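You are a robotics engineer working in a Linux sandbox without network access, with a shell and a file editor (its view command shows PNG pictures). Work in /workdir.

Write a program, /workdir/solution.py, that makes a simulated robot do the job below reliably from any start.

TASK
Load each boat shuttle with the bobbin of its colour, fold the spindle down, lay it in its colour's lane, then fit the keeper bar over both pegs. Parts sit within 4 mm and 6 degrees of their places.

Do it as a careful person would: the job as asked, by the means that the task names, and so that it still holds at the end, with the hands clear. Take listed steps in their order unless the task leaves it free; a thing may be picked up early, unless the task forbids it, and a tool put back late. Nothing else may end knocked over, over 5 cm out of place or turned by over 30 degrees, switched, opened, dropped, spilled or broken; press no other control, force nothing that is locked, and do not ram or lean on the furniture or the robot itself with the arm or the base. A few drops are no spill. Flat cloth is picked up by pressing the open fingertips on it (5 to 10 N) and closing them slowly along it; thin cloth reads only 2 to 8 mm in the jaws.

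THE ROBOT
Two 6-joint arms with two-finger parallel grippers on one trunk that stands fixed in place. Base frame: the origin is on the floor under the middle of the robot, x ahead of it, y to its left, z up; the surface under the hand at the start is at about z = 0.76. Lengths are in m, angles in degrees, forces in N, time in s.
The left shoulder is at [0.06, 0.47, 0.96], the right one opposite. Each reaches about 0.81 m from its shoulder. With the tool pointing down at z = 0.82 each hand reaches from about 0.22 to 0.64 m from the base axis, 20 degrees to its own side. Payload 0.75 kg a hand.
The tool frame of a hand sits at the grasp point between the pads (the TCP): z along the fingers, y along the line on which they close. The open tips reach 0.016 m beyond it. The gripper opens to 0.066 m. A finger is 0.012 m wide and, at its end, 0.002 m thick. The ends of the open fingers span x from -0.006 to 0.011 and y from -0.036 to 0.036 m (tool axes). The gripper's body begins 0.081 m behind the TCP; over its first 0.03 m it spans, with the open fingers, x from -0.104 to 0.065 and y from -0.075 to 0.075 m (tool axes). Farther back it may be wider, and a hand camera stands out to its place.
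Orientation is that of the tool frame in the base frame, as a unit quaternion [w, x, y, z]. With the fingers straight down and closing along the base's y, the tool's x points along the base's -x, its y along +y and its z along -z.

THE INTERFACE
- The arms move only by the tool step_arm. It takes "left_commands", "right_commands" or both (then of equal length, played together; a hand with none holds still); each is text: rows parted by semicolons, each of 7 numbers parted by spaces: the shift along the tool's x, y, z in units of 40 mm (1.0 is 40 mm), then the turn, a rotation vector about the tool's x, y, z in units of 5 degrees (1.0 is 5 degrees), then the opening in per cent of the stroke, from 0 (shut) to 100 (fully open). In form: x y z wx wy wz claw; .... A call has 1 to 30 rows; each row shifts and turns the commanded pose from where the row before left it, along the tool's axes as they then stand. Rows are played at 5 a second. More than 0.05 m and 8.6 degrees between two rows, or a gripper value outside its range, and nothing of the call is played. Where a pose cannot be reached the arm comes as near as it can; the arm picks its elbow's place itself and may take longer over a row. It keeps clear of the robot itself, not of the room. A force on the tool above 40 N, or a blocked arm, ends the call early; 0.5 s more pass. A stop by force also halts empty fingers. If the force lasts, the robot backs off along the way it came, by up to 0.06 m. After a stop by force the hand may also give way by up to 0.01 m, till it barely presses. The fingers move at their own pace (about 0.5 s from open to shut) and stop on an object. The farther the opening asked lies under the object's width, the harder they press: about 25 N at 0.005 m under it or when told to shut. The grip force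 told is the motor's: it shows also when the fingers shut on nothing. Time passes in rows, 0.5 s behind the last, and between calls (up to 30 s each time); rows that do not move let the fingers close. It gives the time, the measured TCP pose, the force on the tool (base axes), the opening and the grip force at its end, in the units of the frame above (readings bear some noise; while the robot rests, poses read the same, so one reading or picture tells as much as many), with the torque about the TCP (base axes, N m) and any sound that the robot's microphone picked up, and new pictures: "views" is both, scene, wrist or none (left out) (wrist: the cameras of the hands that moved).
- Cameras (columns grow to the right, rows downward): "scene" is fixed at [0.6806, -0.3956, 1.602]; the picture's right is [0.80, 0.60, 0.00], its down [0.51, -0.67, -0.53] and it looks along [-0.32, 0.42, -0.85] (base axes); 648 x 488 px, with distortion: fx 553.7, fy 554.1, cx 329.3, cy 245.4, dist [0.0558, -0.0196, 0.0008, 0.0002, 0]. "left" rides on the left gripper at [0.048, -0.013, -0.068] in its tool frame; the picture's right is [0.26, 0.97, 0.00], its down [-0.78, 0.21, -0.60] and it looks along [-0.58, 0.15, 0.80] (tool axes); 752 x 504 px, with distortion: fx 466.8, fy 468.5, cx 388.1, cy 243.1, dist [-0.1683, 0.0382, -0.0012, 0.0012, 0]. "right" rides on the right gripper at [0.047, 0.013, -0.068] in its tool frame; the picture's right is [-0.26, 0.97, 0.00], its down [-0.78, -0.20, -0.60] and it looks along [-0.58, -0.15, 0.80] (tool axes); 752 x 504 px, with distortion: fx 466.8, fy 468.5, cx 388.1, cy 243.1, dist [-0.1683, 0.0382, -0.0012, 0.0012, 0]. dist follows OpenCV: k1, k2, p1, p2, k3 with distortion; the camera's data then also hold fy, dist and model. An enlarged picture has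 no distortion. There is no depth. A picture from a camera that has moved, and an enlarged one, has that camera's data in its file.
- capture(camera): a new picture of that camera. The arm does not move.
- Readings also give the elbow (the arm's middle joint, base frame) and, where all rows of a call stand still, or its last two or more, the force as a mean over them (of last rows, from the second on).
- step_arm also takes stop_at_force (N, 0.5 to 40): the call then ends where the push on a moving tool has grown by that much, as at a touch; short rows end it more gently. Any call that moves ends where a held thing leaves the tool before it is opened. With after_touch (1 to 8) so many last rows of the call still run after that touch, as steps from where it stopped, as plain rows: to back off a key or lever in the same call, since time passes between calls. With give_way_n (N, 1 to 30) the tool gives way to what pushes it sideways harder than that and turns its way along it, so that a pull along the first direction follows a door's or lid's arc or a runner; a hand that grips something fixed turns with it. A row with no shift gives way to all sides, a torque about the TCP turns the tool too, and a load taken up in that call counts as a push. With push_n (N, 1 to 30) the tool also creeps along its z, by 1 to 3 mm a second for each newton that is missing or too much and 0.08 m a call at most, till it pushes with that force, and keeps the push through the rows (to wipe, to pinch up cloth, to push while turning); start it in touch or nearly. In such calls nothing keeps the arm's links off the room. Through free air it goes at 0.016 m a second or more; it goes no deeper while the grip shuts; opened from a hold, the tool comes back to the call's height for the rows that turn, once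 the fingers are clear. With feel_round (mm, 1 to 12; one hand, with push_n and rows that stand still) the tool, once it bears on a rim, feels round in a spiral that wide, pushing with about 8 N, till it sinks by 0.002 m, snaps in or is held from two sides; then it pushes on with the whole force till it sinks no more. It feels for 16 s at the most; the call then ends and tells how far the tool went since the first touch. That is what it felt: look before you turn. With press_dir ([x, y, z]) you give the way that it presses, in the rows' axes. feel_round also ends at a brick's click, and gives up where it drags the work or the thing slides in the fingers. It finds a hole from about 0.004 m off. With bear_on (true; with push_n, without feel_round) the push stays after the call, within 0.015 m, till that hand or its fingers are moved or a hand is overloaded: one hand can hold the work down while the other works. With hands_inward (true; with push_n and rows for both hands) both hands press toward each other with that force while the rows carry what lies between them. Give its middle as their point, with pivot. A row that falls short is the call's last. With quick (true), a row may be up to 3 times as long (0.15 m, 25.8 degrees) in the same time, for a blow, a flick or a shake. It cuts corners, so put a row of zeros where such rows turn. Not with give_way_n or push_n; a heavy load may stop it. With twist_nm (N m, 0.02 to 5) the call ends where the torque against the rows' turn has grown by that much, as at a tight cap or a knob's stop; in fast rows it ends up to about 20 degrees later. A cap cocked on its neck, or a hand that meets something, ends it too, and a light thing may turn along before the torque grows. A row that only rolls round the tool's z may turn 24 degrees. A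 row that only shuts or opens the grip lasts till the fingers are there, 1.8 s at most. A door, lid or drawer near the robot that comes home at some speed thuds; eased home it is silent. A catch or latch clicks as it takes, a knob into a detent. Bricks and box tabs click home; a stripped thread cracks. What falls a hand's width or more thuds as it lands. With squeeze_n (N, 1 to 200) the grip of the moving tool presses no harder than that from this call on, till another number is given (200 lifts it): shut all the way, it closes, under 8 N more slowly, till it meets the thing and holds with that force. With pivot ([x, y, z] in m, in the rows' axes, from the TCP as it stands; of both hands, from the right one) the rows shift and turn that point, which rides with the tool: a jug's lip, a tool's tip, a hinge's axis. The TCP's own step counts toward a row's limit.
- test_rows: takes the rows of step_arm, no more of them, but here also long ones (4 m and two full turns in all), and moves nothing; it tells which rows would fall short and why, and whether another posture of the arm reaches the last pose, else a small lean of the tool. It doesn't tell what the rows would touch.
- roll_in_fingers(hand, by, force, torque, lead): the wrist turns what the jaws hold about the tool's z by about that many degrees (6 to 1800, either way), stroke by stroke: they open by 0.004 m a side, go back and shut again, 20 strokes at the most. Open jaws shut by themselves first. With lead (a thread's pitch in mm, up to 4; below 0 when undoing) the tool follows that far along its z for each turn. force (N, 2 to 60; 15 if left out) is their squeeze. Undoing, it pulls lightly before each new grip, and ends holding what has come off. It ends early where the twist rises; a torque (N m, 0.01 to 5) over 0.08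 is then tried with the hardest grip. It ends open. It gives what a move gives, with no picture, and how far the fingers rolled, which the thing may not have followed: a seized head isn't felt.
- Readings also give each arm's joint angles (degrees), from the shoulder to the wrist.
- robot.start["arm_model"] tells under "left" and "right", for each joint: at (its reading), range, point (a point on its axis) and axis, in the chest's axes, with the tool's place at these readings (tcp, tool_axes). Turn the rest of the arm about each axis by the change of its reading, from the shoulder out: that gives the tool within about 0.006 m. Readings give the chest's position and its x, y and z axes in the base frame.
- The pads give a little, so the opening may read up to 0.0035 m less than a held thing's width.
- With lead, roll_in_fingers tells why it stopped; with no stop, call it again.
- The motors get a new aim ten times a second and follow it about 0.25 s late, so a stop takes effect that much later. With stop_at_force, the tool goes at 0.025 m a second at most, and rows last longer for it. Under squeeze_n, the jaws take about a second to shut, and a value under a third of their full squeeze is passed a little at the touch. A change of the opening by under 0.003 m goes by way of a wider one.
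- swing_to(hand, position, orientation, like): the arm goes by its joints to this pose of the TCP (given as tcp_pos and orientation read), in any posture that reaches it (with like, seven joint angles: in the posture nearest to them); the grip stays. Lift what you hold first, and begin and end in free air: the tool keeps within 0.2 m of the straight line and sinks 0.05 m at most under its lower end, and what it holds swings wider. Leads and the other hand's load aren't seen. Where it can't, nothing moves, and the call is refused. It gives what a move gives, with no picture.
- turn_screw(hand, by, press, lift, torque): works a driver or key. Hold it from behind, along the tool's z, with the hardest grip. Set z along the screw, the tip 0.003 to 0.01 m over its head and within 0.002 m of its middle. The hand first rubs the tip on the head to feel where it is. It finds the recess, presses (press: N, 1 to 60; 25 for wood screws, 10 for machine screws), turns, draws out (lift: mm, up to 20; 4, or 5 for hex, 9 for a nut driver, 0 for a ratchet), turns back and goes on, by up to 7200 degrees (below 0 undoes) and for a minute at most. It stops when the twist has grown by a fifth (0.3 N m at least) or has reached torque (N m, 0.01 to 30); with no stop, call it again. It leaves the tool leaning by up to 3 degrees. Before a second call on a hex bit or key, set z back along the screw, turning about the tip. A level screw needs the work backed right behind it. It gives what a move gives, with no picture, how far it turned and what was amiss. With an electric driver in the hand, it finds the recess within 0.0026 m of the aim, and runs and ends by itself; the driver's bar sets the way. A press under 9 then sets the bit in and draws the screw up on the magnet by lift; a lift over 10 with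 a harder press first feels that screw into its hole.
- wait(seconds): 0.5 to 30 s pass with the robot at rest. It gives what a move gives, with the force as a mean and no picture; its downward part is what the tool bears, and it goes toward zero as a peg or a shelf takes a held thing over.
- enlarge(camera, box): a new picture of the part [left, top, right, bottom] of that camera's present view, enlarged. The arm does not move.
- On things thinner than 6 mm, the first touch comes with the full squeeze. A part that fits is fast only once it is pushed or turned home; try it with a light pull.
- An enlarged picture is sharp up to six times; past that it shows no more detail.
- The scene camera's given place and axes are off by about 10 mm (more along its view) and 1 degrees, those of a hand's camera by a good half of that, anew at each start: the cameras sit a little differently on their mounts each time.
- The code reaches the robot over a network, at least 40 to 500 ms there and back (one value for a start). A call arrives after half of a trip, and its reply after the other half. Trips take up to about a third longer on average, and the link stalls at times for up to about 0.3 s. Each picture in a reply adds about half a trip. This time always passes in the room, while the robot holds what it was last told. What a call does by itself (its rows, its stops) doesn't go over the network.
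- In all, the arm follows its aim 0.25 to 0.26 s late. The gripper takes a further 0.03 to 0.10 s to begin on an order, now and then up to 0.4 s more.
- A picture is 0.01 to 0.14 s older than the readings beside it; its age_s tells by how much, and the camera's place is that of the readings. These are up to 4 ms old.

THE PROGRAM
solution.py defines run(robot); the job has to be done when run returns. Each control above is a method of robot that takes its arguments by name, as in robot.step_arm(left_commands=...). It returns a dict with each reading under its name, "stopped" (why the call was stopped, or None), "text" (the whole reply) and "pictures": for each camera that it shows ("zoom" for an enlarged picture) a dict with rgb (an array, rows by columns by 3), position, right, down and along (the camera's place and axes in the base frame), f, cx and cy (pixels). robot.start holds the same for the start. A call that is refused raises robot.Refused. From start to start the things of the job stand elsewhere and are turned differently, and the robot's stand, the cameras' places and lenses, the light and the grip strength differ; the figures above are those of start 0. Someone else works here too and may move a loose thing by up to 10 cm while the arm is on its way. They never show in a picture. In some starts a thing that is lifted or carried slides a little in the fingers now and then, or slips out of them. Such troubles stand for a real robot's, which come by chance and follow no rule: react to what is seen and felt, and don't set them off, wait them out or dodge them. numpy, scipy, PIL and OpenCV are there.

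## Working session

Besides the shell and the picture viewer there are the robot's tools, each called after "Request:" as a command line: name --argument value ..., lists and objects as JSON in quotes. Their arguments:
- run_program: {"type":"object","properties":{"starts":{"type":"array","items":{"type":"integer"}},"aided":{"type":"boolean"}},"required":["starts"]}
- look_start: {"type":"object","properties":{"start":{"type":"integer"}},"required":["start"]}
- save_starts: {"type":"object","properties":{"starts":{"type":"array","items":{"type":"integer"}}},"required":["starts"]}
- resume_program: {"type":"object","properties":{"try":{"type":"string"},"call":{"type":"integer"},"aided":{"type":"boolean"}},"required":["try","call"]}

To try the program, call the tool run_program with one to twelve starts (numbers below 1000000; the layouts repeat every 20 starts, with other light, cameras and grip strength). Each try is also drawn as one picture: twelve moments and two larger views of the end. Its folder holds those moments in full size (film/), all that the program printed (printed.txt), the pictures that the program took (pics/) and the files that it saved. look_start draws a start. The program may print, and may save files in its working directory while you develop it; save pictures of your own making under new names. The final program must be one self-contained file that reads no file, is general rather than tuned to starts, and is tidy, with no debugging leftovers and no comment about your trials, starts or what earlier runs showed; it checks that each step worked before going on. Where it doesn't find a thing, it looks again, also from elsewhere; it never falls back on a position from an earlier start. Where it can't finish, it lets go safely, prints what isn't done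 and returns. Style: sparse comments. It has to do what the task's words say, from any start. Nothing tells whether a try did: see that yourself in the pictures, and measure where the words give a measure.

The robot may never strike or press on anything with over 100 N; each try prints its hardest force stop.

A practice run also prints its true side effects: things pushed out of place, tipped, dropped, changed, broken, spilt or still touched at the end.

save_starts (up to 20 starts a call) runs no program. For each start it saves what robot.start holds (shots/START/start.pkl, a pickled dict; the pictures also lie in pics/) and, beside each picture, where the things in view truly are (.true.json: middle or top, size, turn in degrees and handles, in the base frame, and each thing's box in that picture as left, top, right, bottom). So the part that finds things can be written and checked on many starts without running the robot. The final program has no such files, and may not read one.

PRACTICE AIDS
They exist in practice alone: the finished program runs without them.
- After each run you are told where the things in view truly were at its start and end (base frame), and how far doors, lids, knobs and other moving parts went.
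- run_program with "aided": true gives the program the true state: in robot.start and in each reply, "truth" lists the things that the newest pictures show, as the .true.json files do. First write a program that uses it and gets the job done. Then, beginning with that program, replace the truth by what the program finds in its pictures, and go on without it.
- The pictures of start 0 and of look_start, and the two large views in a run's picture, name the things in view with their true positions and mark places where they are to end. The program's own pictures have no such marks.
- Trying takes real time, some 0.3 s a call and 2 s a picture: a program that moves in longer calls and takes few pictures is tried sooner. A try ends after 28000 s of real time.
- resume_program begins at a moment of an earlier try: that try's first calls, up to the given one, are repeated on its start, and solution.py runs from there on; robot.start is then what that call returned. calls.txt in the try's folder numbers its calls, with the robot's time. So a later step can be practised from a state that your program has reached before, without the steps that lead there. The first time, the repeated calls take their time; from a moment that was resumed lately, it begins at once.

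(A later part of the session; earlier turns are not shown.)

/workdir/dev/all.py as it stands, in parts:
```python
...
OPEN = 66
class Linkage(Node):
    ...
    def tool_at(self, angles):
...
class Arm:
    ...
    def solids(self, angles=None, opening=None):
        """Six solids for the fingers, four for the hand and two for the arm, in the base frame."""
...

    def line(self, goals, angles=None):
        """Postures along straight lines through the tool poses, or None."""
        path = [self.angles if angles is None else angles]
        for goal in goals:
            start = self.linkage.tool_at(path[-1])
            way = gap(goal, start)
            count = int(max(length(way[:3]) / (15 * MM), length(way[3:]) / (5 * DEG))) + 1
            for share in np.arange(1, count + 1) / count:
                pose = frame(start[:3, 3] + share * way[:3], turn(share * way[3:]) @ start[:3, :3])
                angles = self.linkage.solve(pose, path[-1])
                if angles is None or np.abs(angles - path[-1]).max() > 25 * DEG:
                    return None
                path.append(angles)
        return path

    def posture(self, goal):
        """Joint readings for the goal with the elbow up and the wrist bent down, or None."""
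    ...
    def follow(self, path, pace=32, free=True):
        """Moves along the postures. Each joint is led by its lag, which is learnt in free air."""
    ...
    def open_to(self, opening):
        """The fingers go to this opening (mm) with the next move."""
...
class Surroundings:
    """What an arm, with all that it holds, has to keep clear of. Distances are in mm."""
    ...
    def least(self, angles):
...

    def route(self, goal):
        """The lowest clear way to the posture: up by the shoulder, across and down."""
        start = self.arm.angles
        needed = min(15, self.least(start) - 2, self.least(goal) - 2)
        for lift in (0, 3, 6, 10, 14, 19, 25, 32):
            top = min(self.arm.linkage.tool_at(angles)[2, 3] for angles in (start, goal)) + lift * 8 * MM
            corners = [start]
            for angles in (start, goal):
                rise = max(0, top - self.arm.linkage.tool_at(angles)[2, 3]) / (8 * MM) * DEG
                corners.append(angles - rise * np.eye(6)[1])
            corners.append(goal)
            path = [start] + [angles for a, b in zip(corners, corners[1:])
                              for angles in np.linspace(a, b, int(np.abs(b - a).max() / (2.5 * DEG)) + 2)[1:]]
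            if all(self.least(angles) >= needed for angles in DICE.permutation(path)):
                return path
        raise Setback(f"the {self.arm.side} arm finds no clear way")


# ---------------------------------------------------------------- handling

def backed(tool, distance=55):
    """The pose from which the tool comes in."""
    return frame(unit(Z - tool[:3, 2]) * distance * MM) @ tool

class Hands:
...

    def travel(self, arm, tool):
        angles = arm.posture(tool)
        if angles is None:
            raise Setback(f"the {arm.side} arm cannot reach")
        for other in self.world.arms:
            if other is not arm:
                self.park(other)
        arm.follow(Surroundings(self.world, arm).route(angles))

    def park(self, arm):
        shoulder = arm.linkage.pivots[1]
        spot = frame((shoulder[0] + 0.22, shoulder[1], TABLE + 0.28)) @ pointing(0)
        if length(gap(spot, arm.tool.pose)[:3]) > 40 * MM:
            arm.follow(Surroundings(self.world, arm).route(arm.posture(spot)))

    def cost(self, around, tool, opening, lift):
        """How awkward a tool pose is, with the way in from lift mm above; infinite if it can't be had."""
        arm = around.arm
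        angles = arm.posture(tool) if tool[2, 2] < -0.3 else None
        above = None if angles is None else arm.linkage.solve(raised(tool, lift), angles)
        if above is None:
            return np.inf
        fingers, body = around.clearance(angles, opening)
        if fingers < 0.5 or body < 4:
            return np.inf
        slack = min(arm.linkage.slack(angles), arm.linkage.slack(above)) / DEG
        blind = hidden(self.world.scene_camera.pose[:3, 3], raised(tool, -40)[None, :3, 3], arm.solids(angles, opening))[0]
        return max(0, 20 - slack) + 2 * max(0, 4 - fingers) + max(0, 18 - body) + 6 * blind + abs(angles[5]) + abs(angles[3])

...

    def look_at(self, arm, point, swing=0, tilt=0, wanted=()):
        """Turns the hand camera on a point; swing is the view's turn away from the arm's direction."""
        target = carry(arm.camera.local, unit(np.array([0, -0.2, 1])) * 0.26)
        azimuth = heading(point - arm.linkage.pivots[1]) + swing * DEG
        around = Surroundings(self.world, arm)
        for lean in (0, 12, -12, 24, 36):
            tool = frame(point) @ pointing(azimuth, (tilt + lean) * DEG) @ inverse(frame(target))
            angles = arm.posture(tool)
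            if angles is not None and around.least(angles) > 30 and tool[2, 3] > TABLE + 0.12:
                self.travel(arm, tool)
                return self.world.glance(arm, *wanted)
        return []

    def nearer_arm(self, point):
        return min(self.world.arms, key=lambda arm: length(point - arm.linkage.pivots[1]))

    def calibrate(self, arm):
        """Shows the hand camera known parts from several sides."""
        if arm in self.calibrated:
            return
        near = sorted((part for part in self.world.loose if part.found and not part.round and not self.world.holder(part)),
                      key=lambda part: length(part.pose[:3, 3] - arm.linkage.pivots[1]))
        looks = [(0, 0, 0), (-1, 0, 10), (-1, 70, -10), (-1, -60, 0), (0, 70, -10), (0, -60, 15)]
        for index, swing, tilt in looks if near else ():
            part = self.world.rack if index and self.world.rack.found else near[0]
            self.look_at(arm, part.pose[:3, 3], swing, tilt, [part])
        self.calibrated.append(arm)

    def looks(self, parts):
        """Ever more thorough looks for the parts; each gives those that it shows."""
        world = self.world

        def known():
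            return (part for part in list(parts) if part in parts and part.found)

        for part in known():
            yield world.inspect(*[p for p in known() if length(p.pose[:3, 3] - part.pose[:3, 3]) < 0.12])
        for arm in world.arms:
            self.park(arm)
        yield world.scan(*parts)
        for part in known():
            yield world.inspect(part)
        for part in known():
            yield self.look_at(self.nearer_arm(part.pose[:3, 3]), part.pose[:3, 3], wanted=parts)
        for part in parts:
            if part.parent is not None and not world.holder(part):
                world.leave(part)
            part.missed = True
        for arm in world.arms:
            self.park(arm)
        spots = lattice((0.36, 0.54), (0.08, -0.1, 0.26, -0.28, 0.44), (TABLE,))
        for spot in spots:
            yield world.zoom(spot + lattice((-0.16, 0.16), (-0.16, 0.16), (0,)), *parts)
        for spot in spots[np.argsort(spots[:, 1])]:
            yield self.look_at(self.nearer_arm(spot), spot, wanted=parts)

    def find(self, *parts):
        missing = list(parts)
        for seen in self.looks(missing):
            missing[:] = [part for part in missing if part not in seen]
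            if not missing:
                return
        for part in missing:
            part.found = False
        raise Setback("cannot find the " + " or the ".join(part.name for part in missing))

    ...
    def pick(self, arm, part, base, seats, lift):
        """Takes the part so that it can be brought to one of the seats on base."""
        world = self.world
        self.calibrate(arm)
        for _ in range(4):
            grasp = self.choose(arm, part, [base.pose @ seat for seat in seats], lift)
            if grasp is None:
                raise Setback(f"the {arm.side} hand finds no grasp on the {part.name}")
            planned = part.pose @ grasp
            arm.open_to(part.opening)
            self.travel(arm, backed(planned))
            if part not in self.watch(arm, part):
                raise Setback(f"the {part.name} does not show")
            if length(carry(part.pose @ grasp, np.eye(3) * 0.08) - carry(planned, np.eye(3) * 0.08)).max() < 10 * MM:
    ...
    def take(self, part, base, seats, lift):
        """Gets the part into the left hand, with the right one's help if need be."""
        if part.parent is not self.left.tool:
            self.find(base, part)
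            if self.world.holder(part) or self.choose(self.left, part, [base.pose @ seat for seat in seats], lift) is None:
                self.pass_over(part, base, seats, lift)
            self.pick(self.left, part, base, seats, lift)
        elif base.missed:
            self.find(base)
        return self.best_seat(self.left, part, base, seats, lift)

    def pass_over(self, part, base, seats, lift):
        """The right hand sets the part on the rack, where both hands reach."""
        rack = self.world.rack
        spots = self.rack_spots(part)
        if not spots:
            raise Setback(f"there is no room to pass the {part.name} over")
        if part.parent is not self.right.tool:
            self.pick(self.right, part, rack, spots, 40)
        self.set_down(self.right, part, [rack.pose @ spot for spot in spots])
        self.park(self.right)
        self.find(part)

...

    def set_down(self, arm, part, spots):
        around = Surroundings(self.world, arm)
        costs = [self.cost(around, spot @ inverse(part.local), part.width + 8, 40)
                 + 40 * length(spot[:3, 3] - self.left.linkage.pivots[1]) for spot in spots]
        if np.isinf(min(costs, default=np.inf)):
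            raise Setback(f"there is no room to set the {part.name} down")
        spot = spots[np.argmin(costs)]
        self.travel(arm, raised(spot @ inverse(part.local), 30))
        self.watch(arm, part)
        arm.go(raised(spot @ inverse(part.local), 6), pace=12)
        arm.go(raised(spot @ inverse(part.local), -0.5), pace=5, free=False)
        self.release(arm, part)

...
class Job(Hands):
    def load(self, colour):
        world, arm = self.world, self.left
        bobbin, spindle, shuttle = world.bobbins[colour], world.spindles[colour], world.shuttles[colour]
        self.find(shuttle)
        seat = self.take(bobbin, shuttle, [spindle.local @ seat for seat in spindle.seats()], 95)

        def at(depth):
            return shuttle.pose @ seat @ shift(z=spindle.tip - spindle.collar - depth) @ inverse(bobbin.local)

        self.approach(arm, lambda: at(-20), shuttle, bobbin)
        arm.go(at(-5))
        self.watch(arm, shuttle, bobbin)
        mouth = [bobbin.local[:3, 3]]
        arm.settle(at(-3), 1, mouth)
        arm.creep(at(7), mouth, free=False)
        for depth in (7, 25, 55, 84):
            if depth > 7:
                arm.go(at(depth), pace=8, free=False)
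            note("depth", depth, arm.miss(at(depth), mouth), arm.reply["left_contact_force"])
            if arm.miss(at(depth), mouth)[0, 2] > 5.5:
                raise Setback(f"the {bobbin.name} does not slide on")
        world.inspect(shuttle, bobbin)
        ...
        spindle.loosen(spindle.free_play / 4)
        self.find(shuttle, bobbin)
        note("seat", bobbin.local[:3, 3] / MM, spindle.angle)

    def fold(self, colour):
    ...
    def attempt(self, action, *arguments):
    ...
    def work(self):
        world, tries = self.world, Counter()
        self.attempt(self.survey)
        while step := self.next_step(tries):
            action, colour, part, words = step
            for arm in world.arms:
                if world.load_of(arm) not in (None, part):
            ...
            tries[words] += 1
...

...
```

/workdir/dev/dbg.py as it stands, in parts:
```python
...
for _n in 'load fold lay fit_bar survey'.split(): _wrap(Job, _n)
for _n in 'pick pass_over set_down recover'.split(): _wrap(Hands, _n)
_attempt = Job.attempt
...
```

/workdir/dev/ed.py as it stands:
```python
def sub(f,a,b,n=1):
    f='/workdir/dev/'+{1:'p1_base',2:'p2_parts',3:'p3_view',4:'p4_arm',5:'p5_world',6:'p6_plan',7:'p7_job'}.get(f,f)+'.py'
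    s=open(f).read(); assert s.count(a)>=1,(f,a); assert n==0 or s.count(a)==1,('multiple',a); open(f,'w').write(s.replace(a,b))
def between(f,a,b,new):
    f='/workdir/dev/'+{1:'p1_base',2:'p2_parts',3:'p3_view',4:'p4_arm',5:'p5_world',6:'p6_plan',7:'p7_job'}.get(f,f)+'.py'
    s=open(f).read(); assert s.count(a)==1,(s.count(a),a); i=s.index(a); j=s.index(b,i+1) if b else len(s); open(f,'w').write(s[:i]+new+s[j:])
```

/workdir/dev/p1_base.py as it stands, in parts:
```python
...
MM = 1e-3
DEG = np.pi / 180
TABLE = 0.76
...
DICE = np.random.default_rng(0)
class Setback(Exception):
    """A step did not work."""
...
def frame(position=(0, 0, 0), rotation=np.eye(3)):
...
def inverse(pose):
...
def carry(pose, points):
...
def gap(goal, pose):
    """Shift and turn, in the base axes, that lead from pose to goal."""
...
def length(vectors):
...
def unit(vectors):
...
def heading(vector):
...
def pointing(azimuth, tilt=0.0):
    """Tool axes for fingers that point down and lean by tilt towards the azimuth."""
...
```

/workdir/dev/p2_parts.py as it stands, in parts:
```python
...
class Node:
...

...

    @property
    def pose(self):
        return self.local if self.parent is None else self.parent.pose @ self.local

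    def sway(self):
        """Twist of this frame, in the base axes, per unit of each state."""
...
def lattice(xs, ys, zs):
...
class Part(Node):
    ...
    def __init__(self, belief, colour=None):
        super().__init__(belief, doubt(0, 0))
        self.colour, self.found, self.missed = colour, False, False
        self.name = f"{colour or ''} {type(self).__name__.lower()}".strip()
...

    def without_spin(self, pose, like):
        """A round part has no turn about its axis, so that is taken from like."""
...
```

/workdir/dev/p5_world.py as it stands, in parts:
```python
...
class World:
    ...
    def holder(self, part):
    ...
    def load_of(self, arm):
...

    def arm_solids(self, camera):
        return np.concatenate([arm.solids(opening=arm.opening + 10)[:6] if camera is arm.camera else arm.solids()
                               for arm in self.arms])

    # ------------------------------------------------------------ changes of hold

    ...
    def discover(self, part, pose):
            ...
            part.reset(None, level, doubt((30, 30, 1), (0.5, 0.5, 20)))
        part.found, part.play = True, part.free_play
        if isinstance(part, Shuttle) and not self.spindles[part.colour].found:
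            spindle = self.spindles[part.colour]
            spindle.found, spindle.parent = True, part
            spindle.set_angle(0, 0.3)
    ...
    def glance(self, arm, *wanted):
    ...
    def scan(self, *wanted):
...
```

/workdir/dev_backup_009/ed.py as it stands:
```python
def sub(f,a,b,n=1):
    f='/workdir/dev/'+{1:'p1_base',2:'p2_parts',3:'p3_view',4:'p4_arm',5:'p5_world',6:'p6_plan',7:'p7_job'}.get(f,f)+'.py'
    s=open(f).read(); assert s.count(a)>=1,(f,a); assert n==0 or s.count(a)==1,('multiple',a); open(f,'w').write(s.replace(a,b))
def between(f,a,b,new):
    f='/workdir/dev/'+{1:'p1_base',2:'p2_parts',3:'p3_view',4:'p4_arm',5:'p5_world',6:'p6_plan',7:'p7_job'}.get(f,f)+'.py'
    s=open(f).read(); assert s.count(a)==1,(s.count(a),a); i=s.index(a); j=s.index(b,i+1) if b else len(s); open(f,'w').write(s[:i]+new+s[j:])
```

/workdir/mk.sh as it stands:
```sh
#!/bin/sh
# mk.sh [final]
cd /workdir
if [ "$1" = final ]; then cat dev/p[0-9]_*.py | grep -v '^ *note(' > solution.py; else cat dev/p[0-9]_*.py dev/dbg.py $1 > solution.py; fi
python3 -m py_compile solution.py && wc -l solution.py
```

```bash
cd /workdir/dev; grep -n "\.found" p*.py | grep -n "=" | cut -c1-170; python3 - <<'E'
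from ed import *
# found: riders of a lost part are lost too
sub(2,"self.colour, self.found, self.missed = colour, False, False","self.colour, self.placed, self.missed = colour, False, False")
sub(2,"    def without_spin(self, pose, like):","""    @property
    def found(self):
        return self.placed and getattr(self.parent, "found", True)

    def without_spin(self, pose, like):""")
sub(5,"""        part.found, part.play = True, part.free_play
        if isinstance(part, Shuttle) and not self.spindles[part.colour].found:
            spindle = self.spindles[part.colour]
            spindle.found, spindle.parent = True, part""","""        part.placed, part.play = True, part.free_play
        if isinstance(part, Shuttle) and not self.spindles[part.colour].placed:
            spindle = self.spindles[part.colour]
            spindle.placed, spindle.parent = True, part""")
sub(7,"part.found = False","part.placed = False",0)
# finger mask
between(5,"    def arm_solids(self, camera):","    # ------------------------------------------------------------ changes of hold","""    def arm_solids(self, camera):
        return np.concatenate([arm.blinds() if camera is arm.camera else arm.solids() for arm in self.arms])

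""")
sub(4,"    def line(self, goals, angles=None):",'''    def blinds(self):
        """What the fingers hide from their own camera."""
        return np.r_[self.solids()[[0, 3]], self.solids(opening=self.opening + 9)[[1, 2, 4, 5]]]

    def line(self, goals, angles=None):''')
# route
between(6,"    def route(self, goal):",None,'''    def route(self, goal):
        """The lowest clear way to the posture: up by the shoulder, across and down."""
        def tool(angles):
            return self.arm.linkage.tool_at(angles)

        def footprint(angles):
            return carry(tool(angles), lattice((-60, 60), (-20, 20), (0,)) * MM)[:, :2] / MM

        def needed(angles):
            """Only close to its ends may the way be as tight as they are."""
            return min(tight + 0.3 * max(0, length(footprint(angles) - marks).max() - 12) for marks, tight in ends)

        start = self.arm.angles
        ends = [(footprint(angles), self.least(angles) - 2) for angles in (start, goal)]
        for margin, lift in itertools.product((20, 8), (0, 15, 30, 50, 75, 110, 150, 200, 260)):
            top = min(tool(start)[2, 3], tool(goal)[2, 3]) / MM + lift
            corners = [start, *(angles - max(0, top - tool(angles)[2, 3] / MM) / 8 * DEG * np.eye(6)[1] for angles in (start, goal)), goal]
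            path = [start] + [angles for a, b in zip(corners, corners[1:])
                              for angles in np.linspace(a, b, int(np.abs(b - a).max() / (2 * DEG)) + 2)[1:]]
            if all(self.least(angles) >= min(margin, needed(angles)) for angles in DICE.permutation(path)):
                return path
        raise Setback(f"the {self.arm.side} arm finds no clear way")
''')
sub(7,"        arm.follow(Surroundings(self.world, arm).route(angles))\n","        arm.follow(Surroundings(self.world, arm).route(angles), 20 if self.world.load_of(arm) else 32)\n")
sub(7,"arm.follow(Surroundings(self.world, arm).route(arm.posture(spot)))","arm.follow(Surroundings(self.world, arm).route(arm.posture(spot)), 20 if self.world.load_of(arm) else 32)")
E
sed -n 1,12p ../runs/010_start6/log.txt | cut -c1-250; sed -n 1,16p ../runs/010_start17/log.txt | cut -c1-250; grep -A14 'pick right' ../runs/010_start17/log.txt | cut -c1-200 | head -40
```

```text
1:p2_parts.py:149:        self.colour, self.found, self.missed = colour, False, False
2:p5_world.py:27:        solids = [carry(p.pose, p.solids) for p in self.parts if p.found and not p.rides_on(part)]
3:p5_world.py:66:        part.found, part.play = True, part.free_play
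5:p5_world.py:69:            spindle.found, spindle.parent = True, part
6:p5_world.py:102:        others = [carry(p.pose, p.solids) for p in self.parts if p.found and p is not part]
7:p5_world.py:104:        best = self.track(view, part, solids) if part.found else None
9:p6_plan.py:10:        parts = [p for p in world.parts if p.found and not any(p.rides_on(s) for s in (arm.tool, *spared))]
10:p7_job.py:93:        near = sorted((part for part in self.world.loose if part.found and not part.round and not self.world.holder(part)),
11:p7_job.py:97:            part = self.world.rack if index and self.world.rack.found else near[0]
13:p7_job.py:136:            part.found = False
14:p7_job.py:154:            part.found = False
16:p8_steps.py:182:            parts = [part for part in (world.rack, *group) if part.found]
  0     0 survey
  3     6   pic scene ra[387/397 x1NEW 3.8mm 0.9d] yesh[126/126 x2NEW 10.3mm 4.1d] tesh[123/126 x2NEW 4.9mm 4.5d] push[125/126 x1NEW 9.4mm 3.5d] ba[119/135 x2NEW 1.5mm 3.0d] yebo[85/90 x0NEW 1.9mm 1.8d] tebo[88/91 x0NEW 1.0mm 0.4d] pubo[88/90 x0NEW 0
  4     6   pic scene ra[375/397 x2 1.1mm 0.1d] yesh[126/126 x1 0.4mm 0.2d] tesh[119/120 x7 0.8mm 0.2d] push[120/120 x6 0.8mm 0.0d]
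  5     6   pic scene ra[380/397 x0 0.3mm 0.0d] ba[126/135 x1 0.9mm 0.2d] yebo[87/90 x1 4.6mm 0.2d] tebo[88/91 x0 1.1mm 0.1d] pubo[87/90 x2 0.7mm 0.3d]
  5     6 load yellow
  6     6   pic scene yesh[108/126 x0 0.9mm 0.4d]
  7     6   pic scene yesh[108/126 x0 0.8mm 0.4d]
  8     6   pic scene yebo[90/90 x9 3.0mm 0.6d]
  8     6 pick left yellow bobbin yellow shuttle
 10    20   pic left yesh[124/146 x3 22.1mm 4.5d]
 12    24   pic left ra[316/352 x1 2.3mm 0.3d]
 14    29   pic left ra[292/328 x1 3.4mm 0.8d]
  0     0 survey
  3     7   pic scene ra[399/411 x2NEW 15.9mm 1.5d] tesh[126/126 x5NEW 2.1mm 3.5d] push[123/125 x3NEW 3.1mm 3.0d] ba[115/135 x9NEW 0.6mm 6.8d] yebo[71/82 x0NEW 3.8mm 1.7d] tebo[78/83 x0NEW 1.9mm 1.1d] pubo[77/83 x0NEW 2.9mm 1.0d] hid:yesh
  4     7   pic scene ra[381/411 x1 0.5mm 0.3d] tesh[125/125 x1 0.8mm 0.4d] push[125/125 x1 0.8mm 0.3d]
  5     7   pic scene ra[380/411 x0 0.3mm 0.1d] ba[132/135 x3 1.2mm 0.6d] yebo[76/83 x8 1.4mm 0.6d] tebo[76/83 x6 2.2mm 0.5d] pubo[78/83 x4 1.2mm 0.3d]
  6     7   pic scene yesh[123/126 x6NEW 11.5mm 4.2d]
  6     7 load yellow
  7     7   pic scene yesh[124/124 x9 2.2mm 0.5d]
  8     7   pic scene yesh[124/124 x0 0.2mm 0.1d]
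  9     7   pic scene yebo[79/83 x1!32 7.0mm 0.7d]
  9     7 pick left yellow bobbin yellow shuttle
 11    24   pic left push[109/116 x3 35.6mm 3.7d]
 13    28   pic left ra[294/329 x3 4.2mm 0.5d]
 15    34   pic left ra[300/345 x1 4.2mm 0.5d]
 17    41   pic left ra[325/377 x2 1.4mm 0.2d]
 19    49   pic left push[124/124 x1 0.6mm 0.2d]
 21    57   pic left push[123/124 x3 0.8mm 0.6d]
102   189 pick right purple bobbin rack
105   200   pic right ba[84/85 x1 22.5mm 2.6d]
107   204   pic right ra[302/330 x2 3.4mm 0.2d]
109   210   pic right ba[89/122 x1 1.2mm 0.1d]
111   218   pic right ba[124/135 x7 2.6mm 0.9d]
113   225   pic right pubo[70/70 x3 0.8mm 0.3d]
114   225   pic scene  hid:pubo
116   230   pic right pubo[65/77 x3 0.2mm 0.3d]
118   232   settle 2 [0.22 0.67 0.31]
119   234   grip (0,) -> 19.5 32.8 tilt 21 q [37. 43. 68. -3. 52.  8.]
121   237   pic right pubo[59/77 x1 1.0mm 0.3d]
121   237 set_down right purple bobbin
123   242   pic right pubo[65/77 x4 0.5mm 0.4d]
124   242   pic scene  hid:pubo
127   248   grip (29,) -> 28.7 0.1 tilt 20 q [57. 43. 70. -4. 52. 11.]
--
249   451 pick right bar rack
249   451 SETBACK pick the right hand finds no grasp on the bar
249   451 recover
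252   472   pic scene ra[185/204 x9 0.8mm 0.0d] yesh[126/126 x7 0.8mm 0.8d] tesh[126/126 x8 0.8mm 0.7d] push[122/126 x8 0.8mm 1.3d] ba[113/135 x7 0.9mm 0.5d] yebo[40/40 x0 0.2mm 0.1d] tebo[42/42 x1 0.
252   472 fit_bar
253   472   pic scene ra[177/206 x0 0.1mm 0.1d]
254   472   pic scene ba[122/135 x1 0.6mm 0.3d]
254   472 pass_over bar rack
254   472 pick right bar rack
256   486   pic right ba[72/72 x10 1.8mm 0.3d]
257   486   pic scene ba[30/30 x1 0.1mm 0.2d]
259   490   pic right ba[77/78 x11 1.5mm 0.3d]
260   492   settle 1 [0.34 0.9  0.21]
261   493   grip (0,) -> 18.8 32.8 tilt 10 q [37. 35. 97. -6. 43. 33.]
263   496   pic right ba[72/78 x4 2.3mm 1.3d]
263   496 set_down right bar
265   500   pic right ba[70/78 x1 1.2mm 0.3d]
266   500   pic scene ba[48/55 x24 2.0mm 1.1d]
269   508   grip (29,) -> 28.8 0.1 tilt 11 q [57. 57. 45. -7. 74. 45.]
272   515   pic scene ba[115/135 x1 1.2mm 0.7d]
272   515 pick left bar rack
274   523   pic left ba[60/67 x29 4.9mm 1.1d]
275   523   pic scene ba[69/81 x7 1.1mm 0.9d]
```

```bash
cd /workdir/dev; python3 - <<'E'
from ed import *
between(7,"    def travel(self, arm, tool):","    def cost(self, around",'''    def travel(self, arm, tool):
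        angles = arm.posture(tool)
        if angles is None:
            raise Setback(f"the {arm.side} arm cannot reach")
        arm.follow(Surroundings(self.world, arm).route(angles), 20 if self.world.load_of(arm) else 32)

    def park(self, but=None):
        for arm in self.world.arms:
            shoulder = arm.linkage.pivots[1]
            spot = frame((shoulder[0] + 0.22, shoulder[1], TABLE + 0.28)) @ pointing(0)
            if arm is not but and length(gap(spot, arm.tool.pose)[:3]) > 40 * MM:
                self.travel(arm, spot)

''')
between(7,"    def look_at(self, arm","    def nearer_arm",'''    def aim_camera(self, arm, point, swing=0, tilt=0):
        """Turns the hand camera on a point, if it can; swing is the view's turn away from the arm's direction."""
        self.park(but=arm)
        target = carry(arm.camera.local, unit(np.array([0, -0.2, 1])) * 0.26)
        azimuth = heading(point - arm.linkage.pivots[1]) + swing * DEG
        around = Surroundings(self.world, arm)
        for lean in (0, 12, -12, 24, 36):
            tool = frame(point) @ pointing(azimuth, (tilt + lean) * DEG) @ inverse(frame(target))
            angles = arm.posture(tool)
            if angles is not None and around.least(angles) > 30 and tool[2, 3] > TABLE + 0.12:
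                self.travel(arm, tool)
                return True
        return False

    def look_at(self, point, parts):
        arm = min(self.world.arms, key=lambda arm: length(point - arm.linkage.pivots[1]))
        if not self.world.load_of(arm):
            arm.open_to(OPEN)
        return self.world.glance(arm, *parts) if self.aim_camera(arm, point) else []

''')
between(7,"    def nearer_arm","    def looks(self, parts)",'''    def calibrate(self, arm):
        """Shows the hand camera, from several sides, parts that the scene camera has just seen."""
        world = self.world
        if arm in self.calibrated:
            return
        self.find(world.rack)
        near = min((part for part in world.loose if part.found and not part.round and not world.holder(part)),
                   key=lambda part: length(part.pose[:3, 3] - arm.linkage.pivots[1]))
        arm.open_to(OPEN)
        for part, swing, tilt in ((world.rack, 0, 10), (world.rack, 70, -10), (world.rack, -60, 0),
                                  (near, 0, 0), (near, 70, -10), (near, -60, 15)):
            if self.aim_camera(arm, part.pose[:3, 3], swing, tilt):
                if part not in world.scan(part) and part.missed:
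                    world.scan(part)
                world.glance(arm, part)
        self.calibrated.append(arm)

''')
sub(7,'''        for arm in world.arms:
            self.park(arm)
        yield world.scan(*parts)''','''        self.park()
        yield world.scan(*parts)''')
sub(7,"yield self.look_at(self.nearer_arm(part.pose[:3, 3]), part.pose[:3, 3], wanted=parts)","yield self.look_at(part.pose[:3, 3], parts)")
sub(7,"yield self.look_at(self.nearer_arm(spot), spot, wanted=parts)","yield self.look_at(spot, parts)")
sub(7,'''        for arm in world.arms:
            self.park(arm)
        spots =''','''        self.park()
        spots =''')
sub(7,'''        for arm in world.arms:
            self.park(arm)
        world.scan(*world.loose)''','''        self.park()
        world.scan(*world.loose)''')
sub(7,'''        self.calibrate(arm)
        for _ in range(4):''','''        self.calibrate(arm)
        self.park(but=arm)
        for _ in range(4):''')
sub(7,'''        self.park(self.right)
        self.find(part)''','''        self.park(but=self.left)
        self.find(part)''')
sub(7,'''        if part.parent is not self.left.tool:
            self.find(base, part)
''','''        if part.parent is not self.left.tool:
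            self.find(base, part)
            self.park(but=self.left)
''')
sub(7,'''        elif base.missed:
            self.find(base)
''','''        elif base.missed or not base.found:
            self.find(base)
        self.park(but=self.left)
''')
sub(7,'''    def set_down(self, arm, part, spots):
''','''    def set_down(self, arm, part, spots):
        self.park(but=arm)
''')
sub('p8_steps','''        for arm in world.arms:
            self.park(arm)
        seen =''','''        self.park()
        seen =''')
sub('p8_steps','''        self.find(shuttle, bobbin)
        around, start''','''        self.find(shuttle, bobbin)
        self.park(but=arm)
        around, start''')
sub('p8_steps','''        self.attempt(self.survey)
        while step''','''        self.attempt(self.survey)
        for arm in (self.right, self.left):
            self.attempt(self.calibrate, arm)
        while step''')
sub('dbg',"'pick pass_over set_down recover'","'pick pass_over set_down recover calibrate'")
E
cd ..; ./mk.sh
```

```text
1722 solution.py
```

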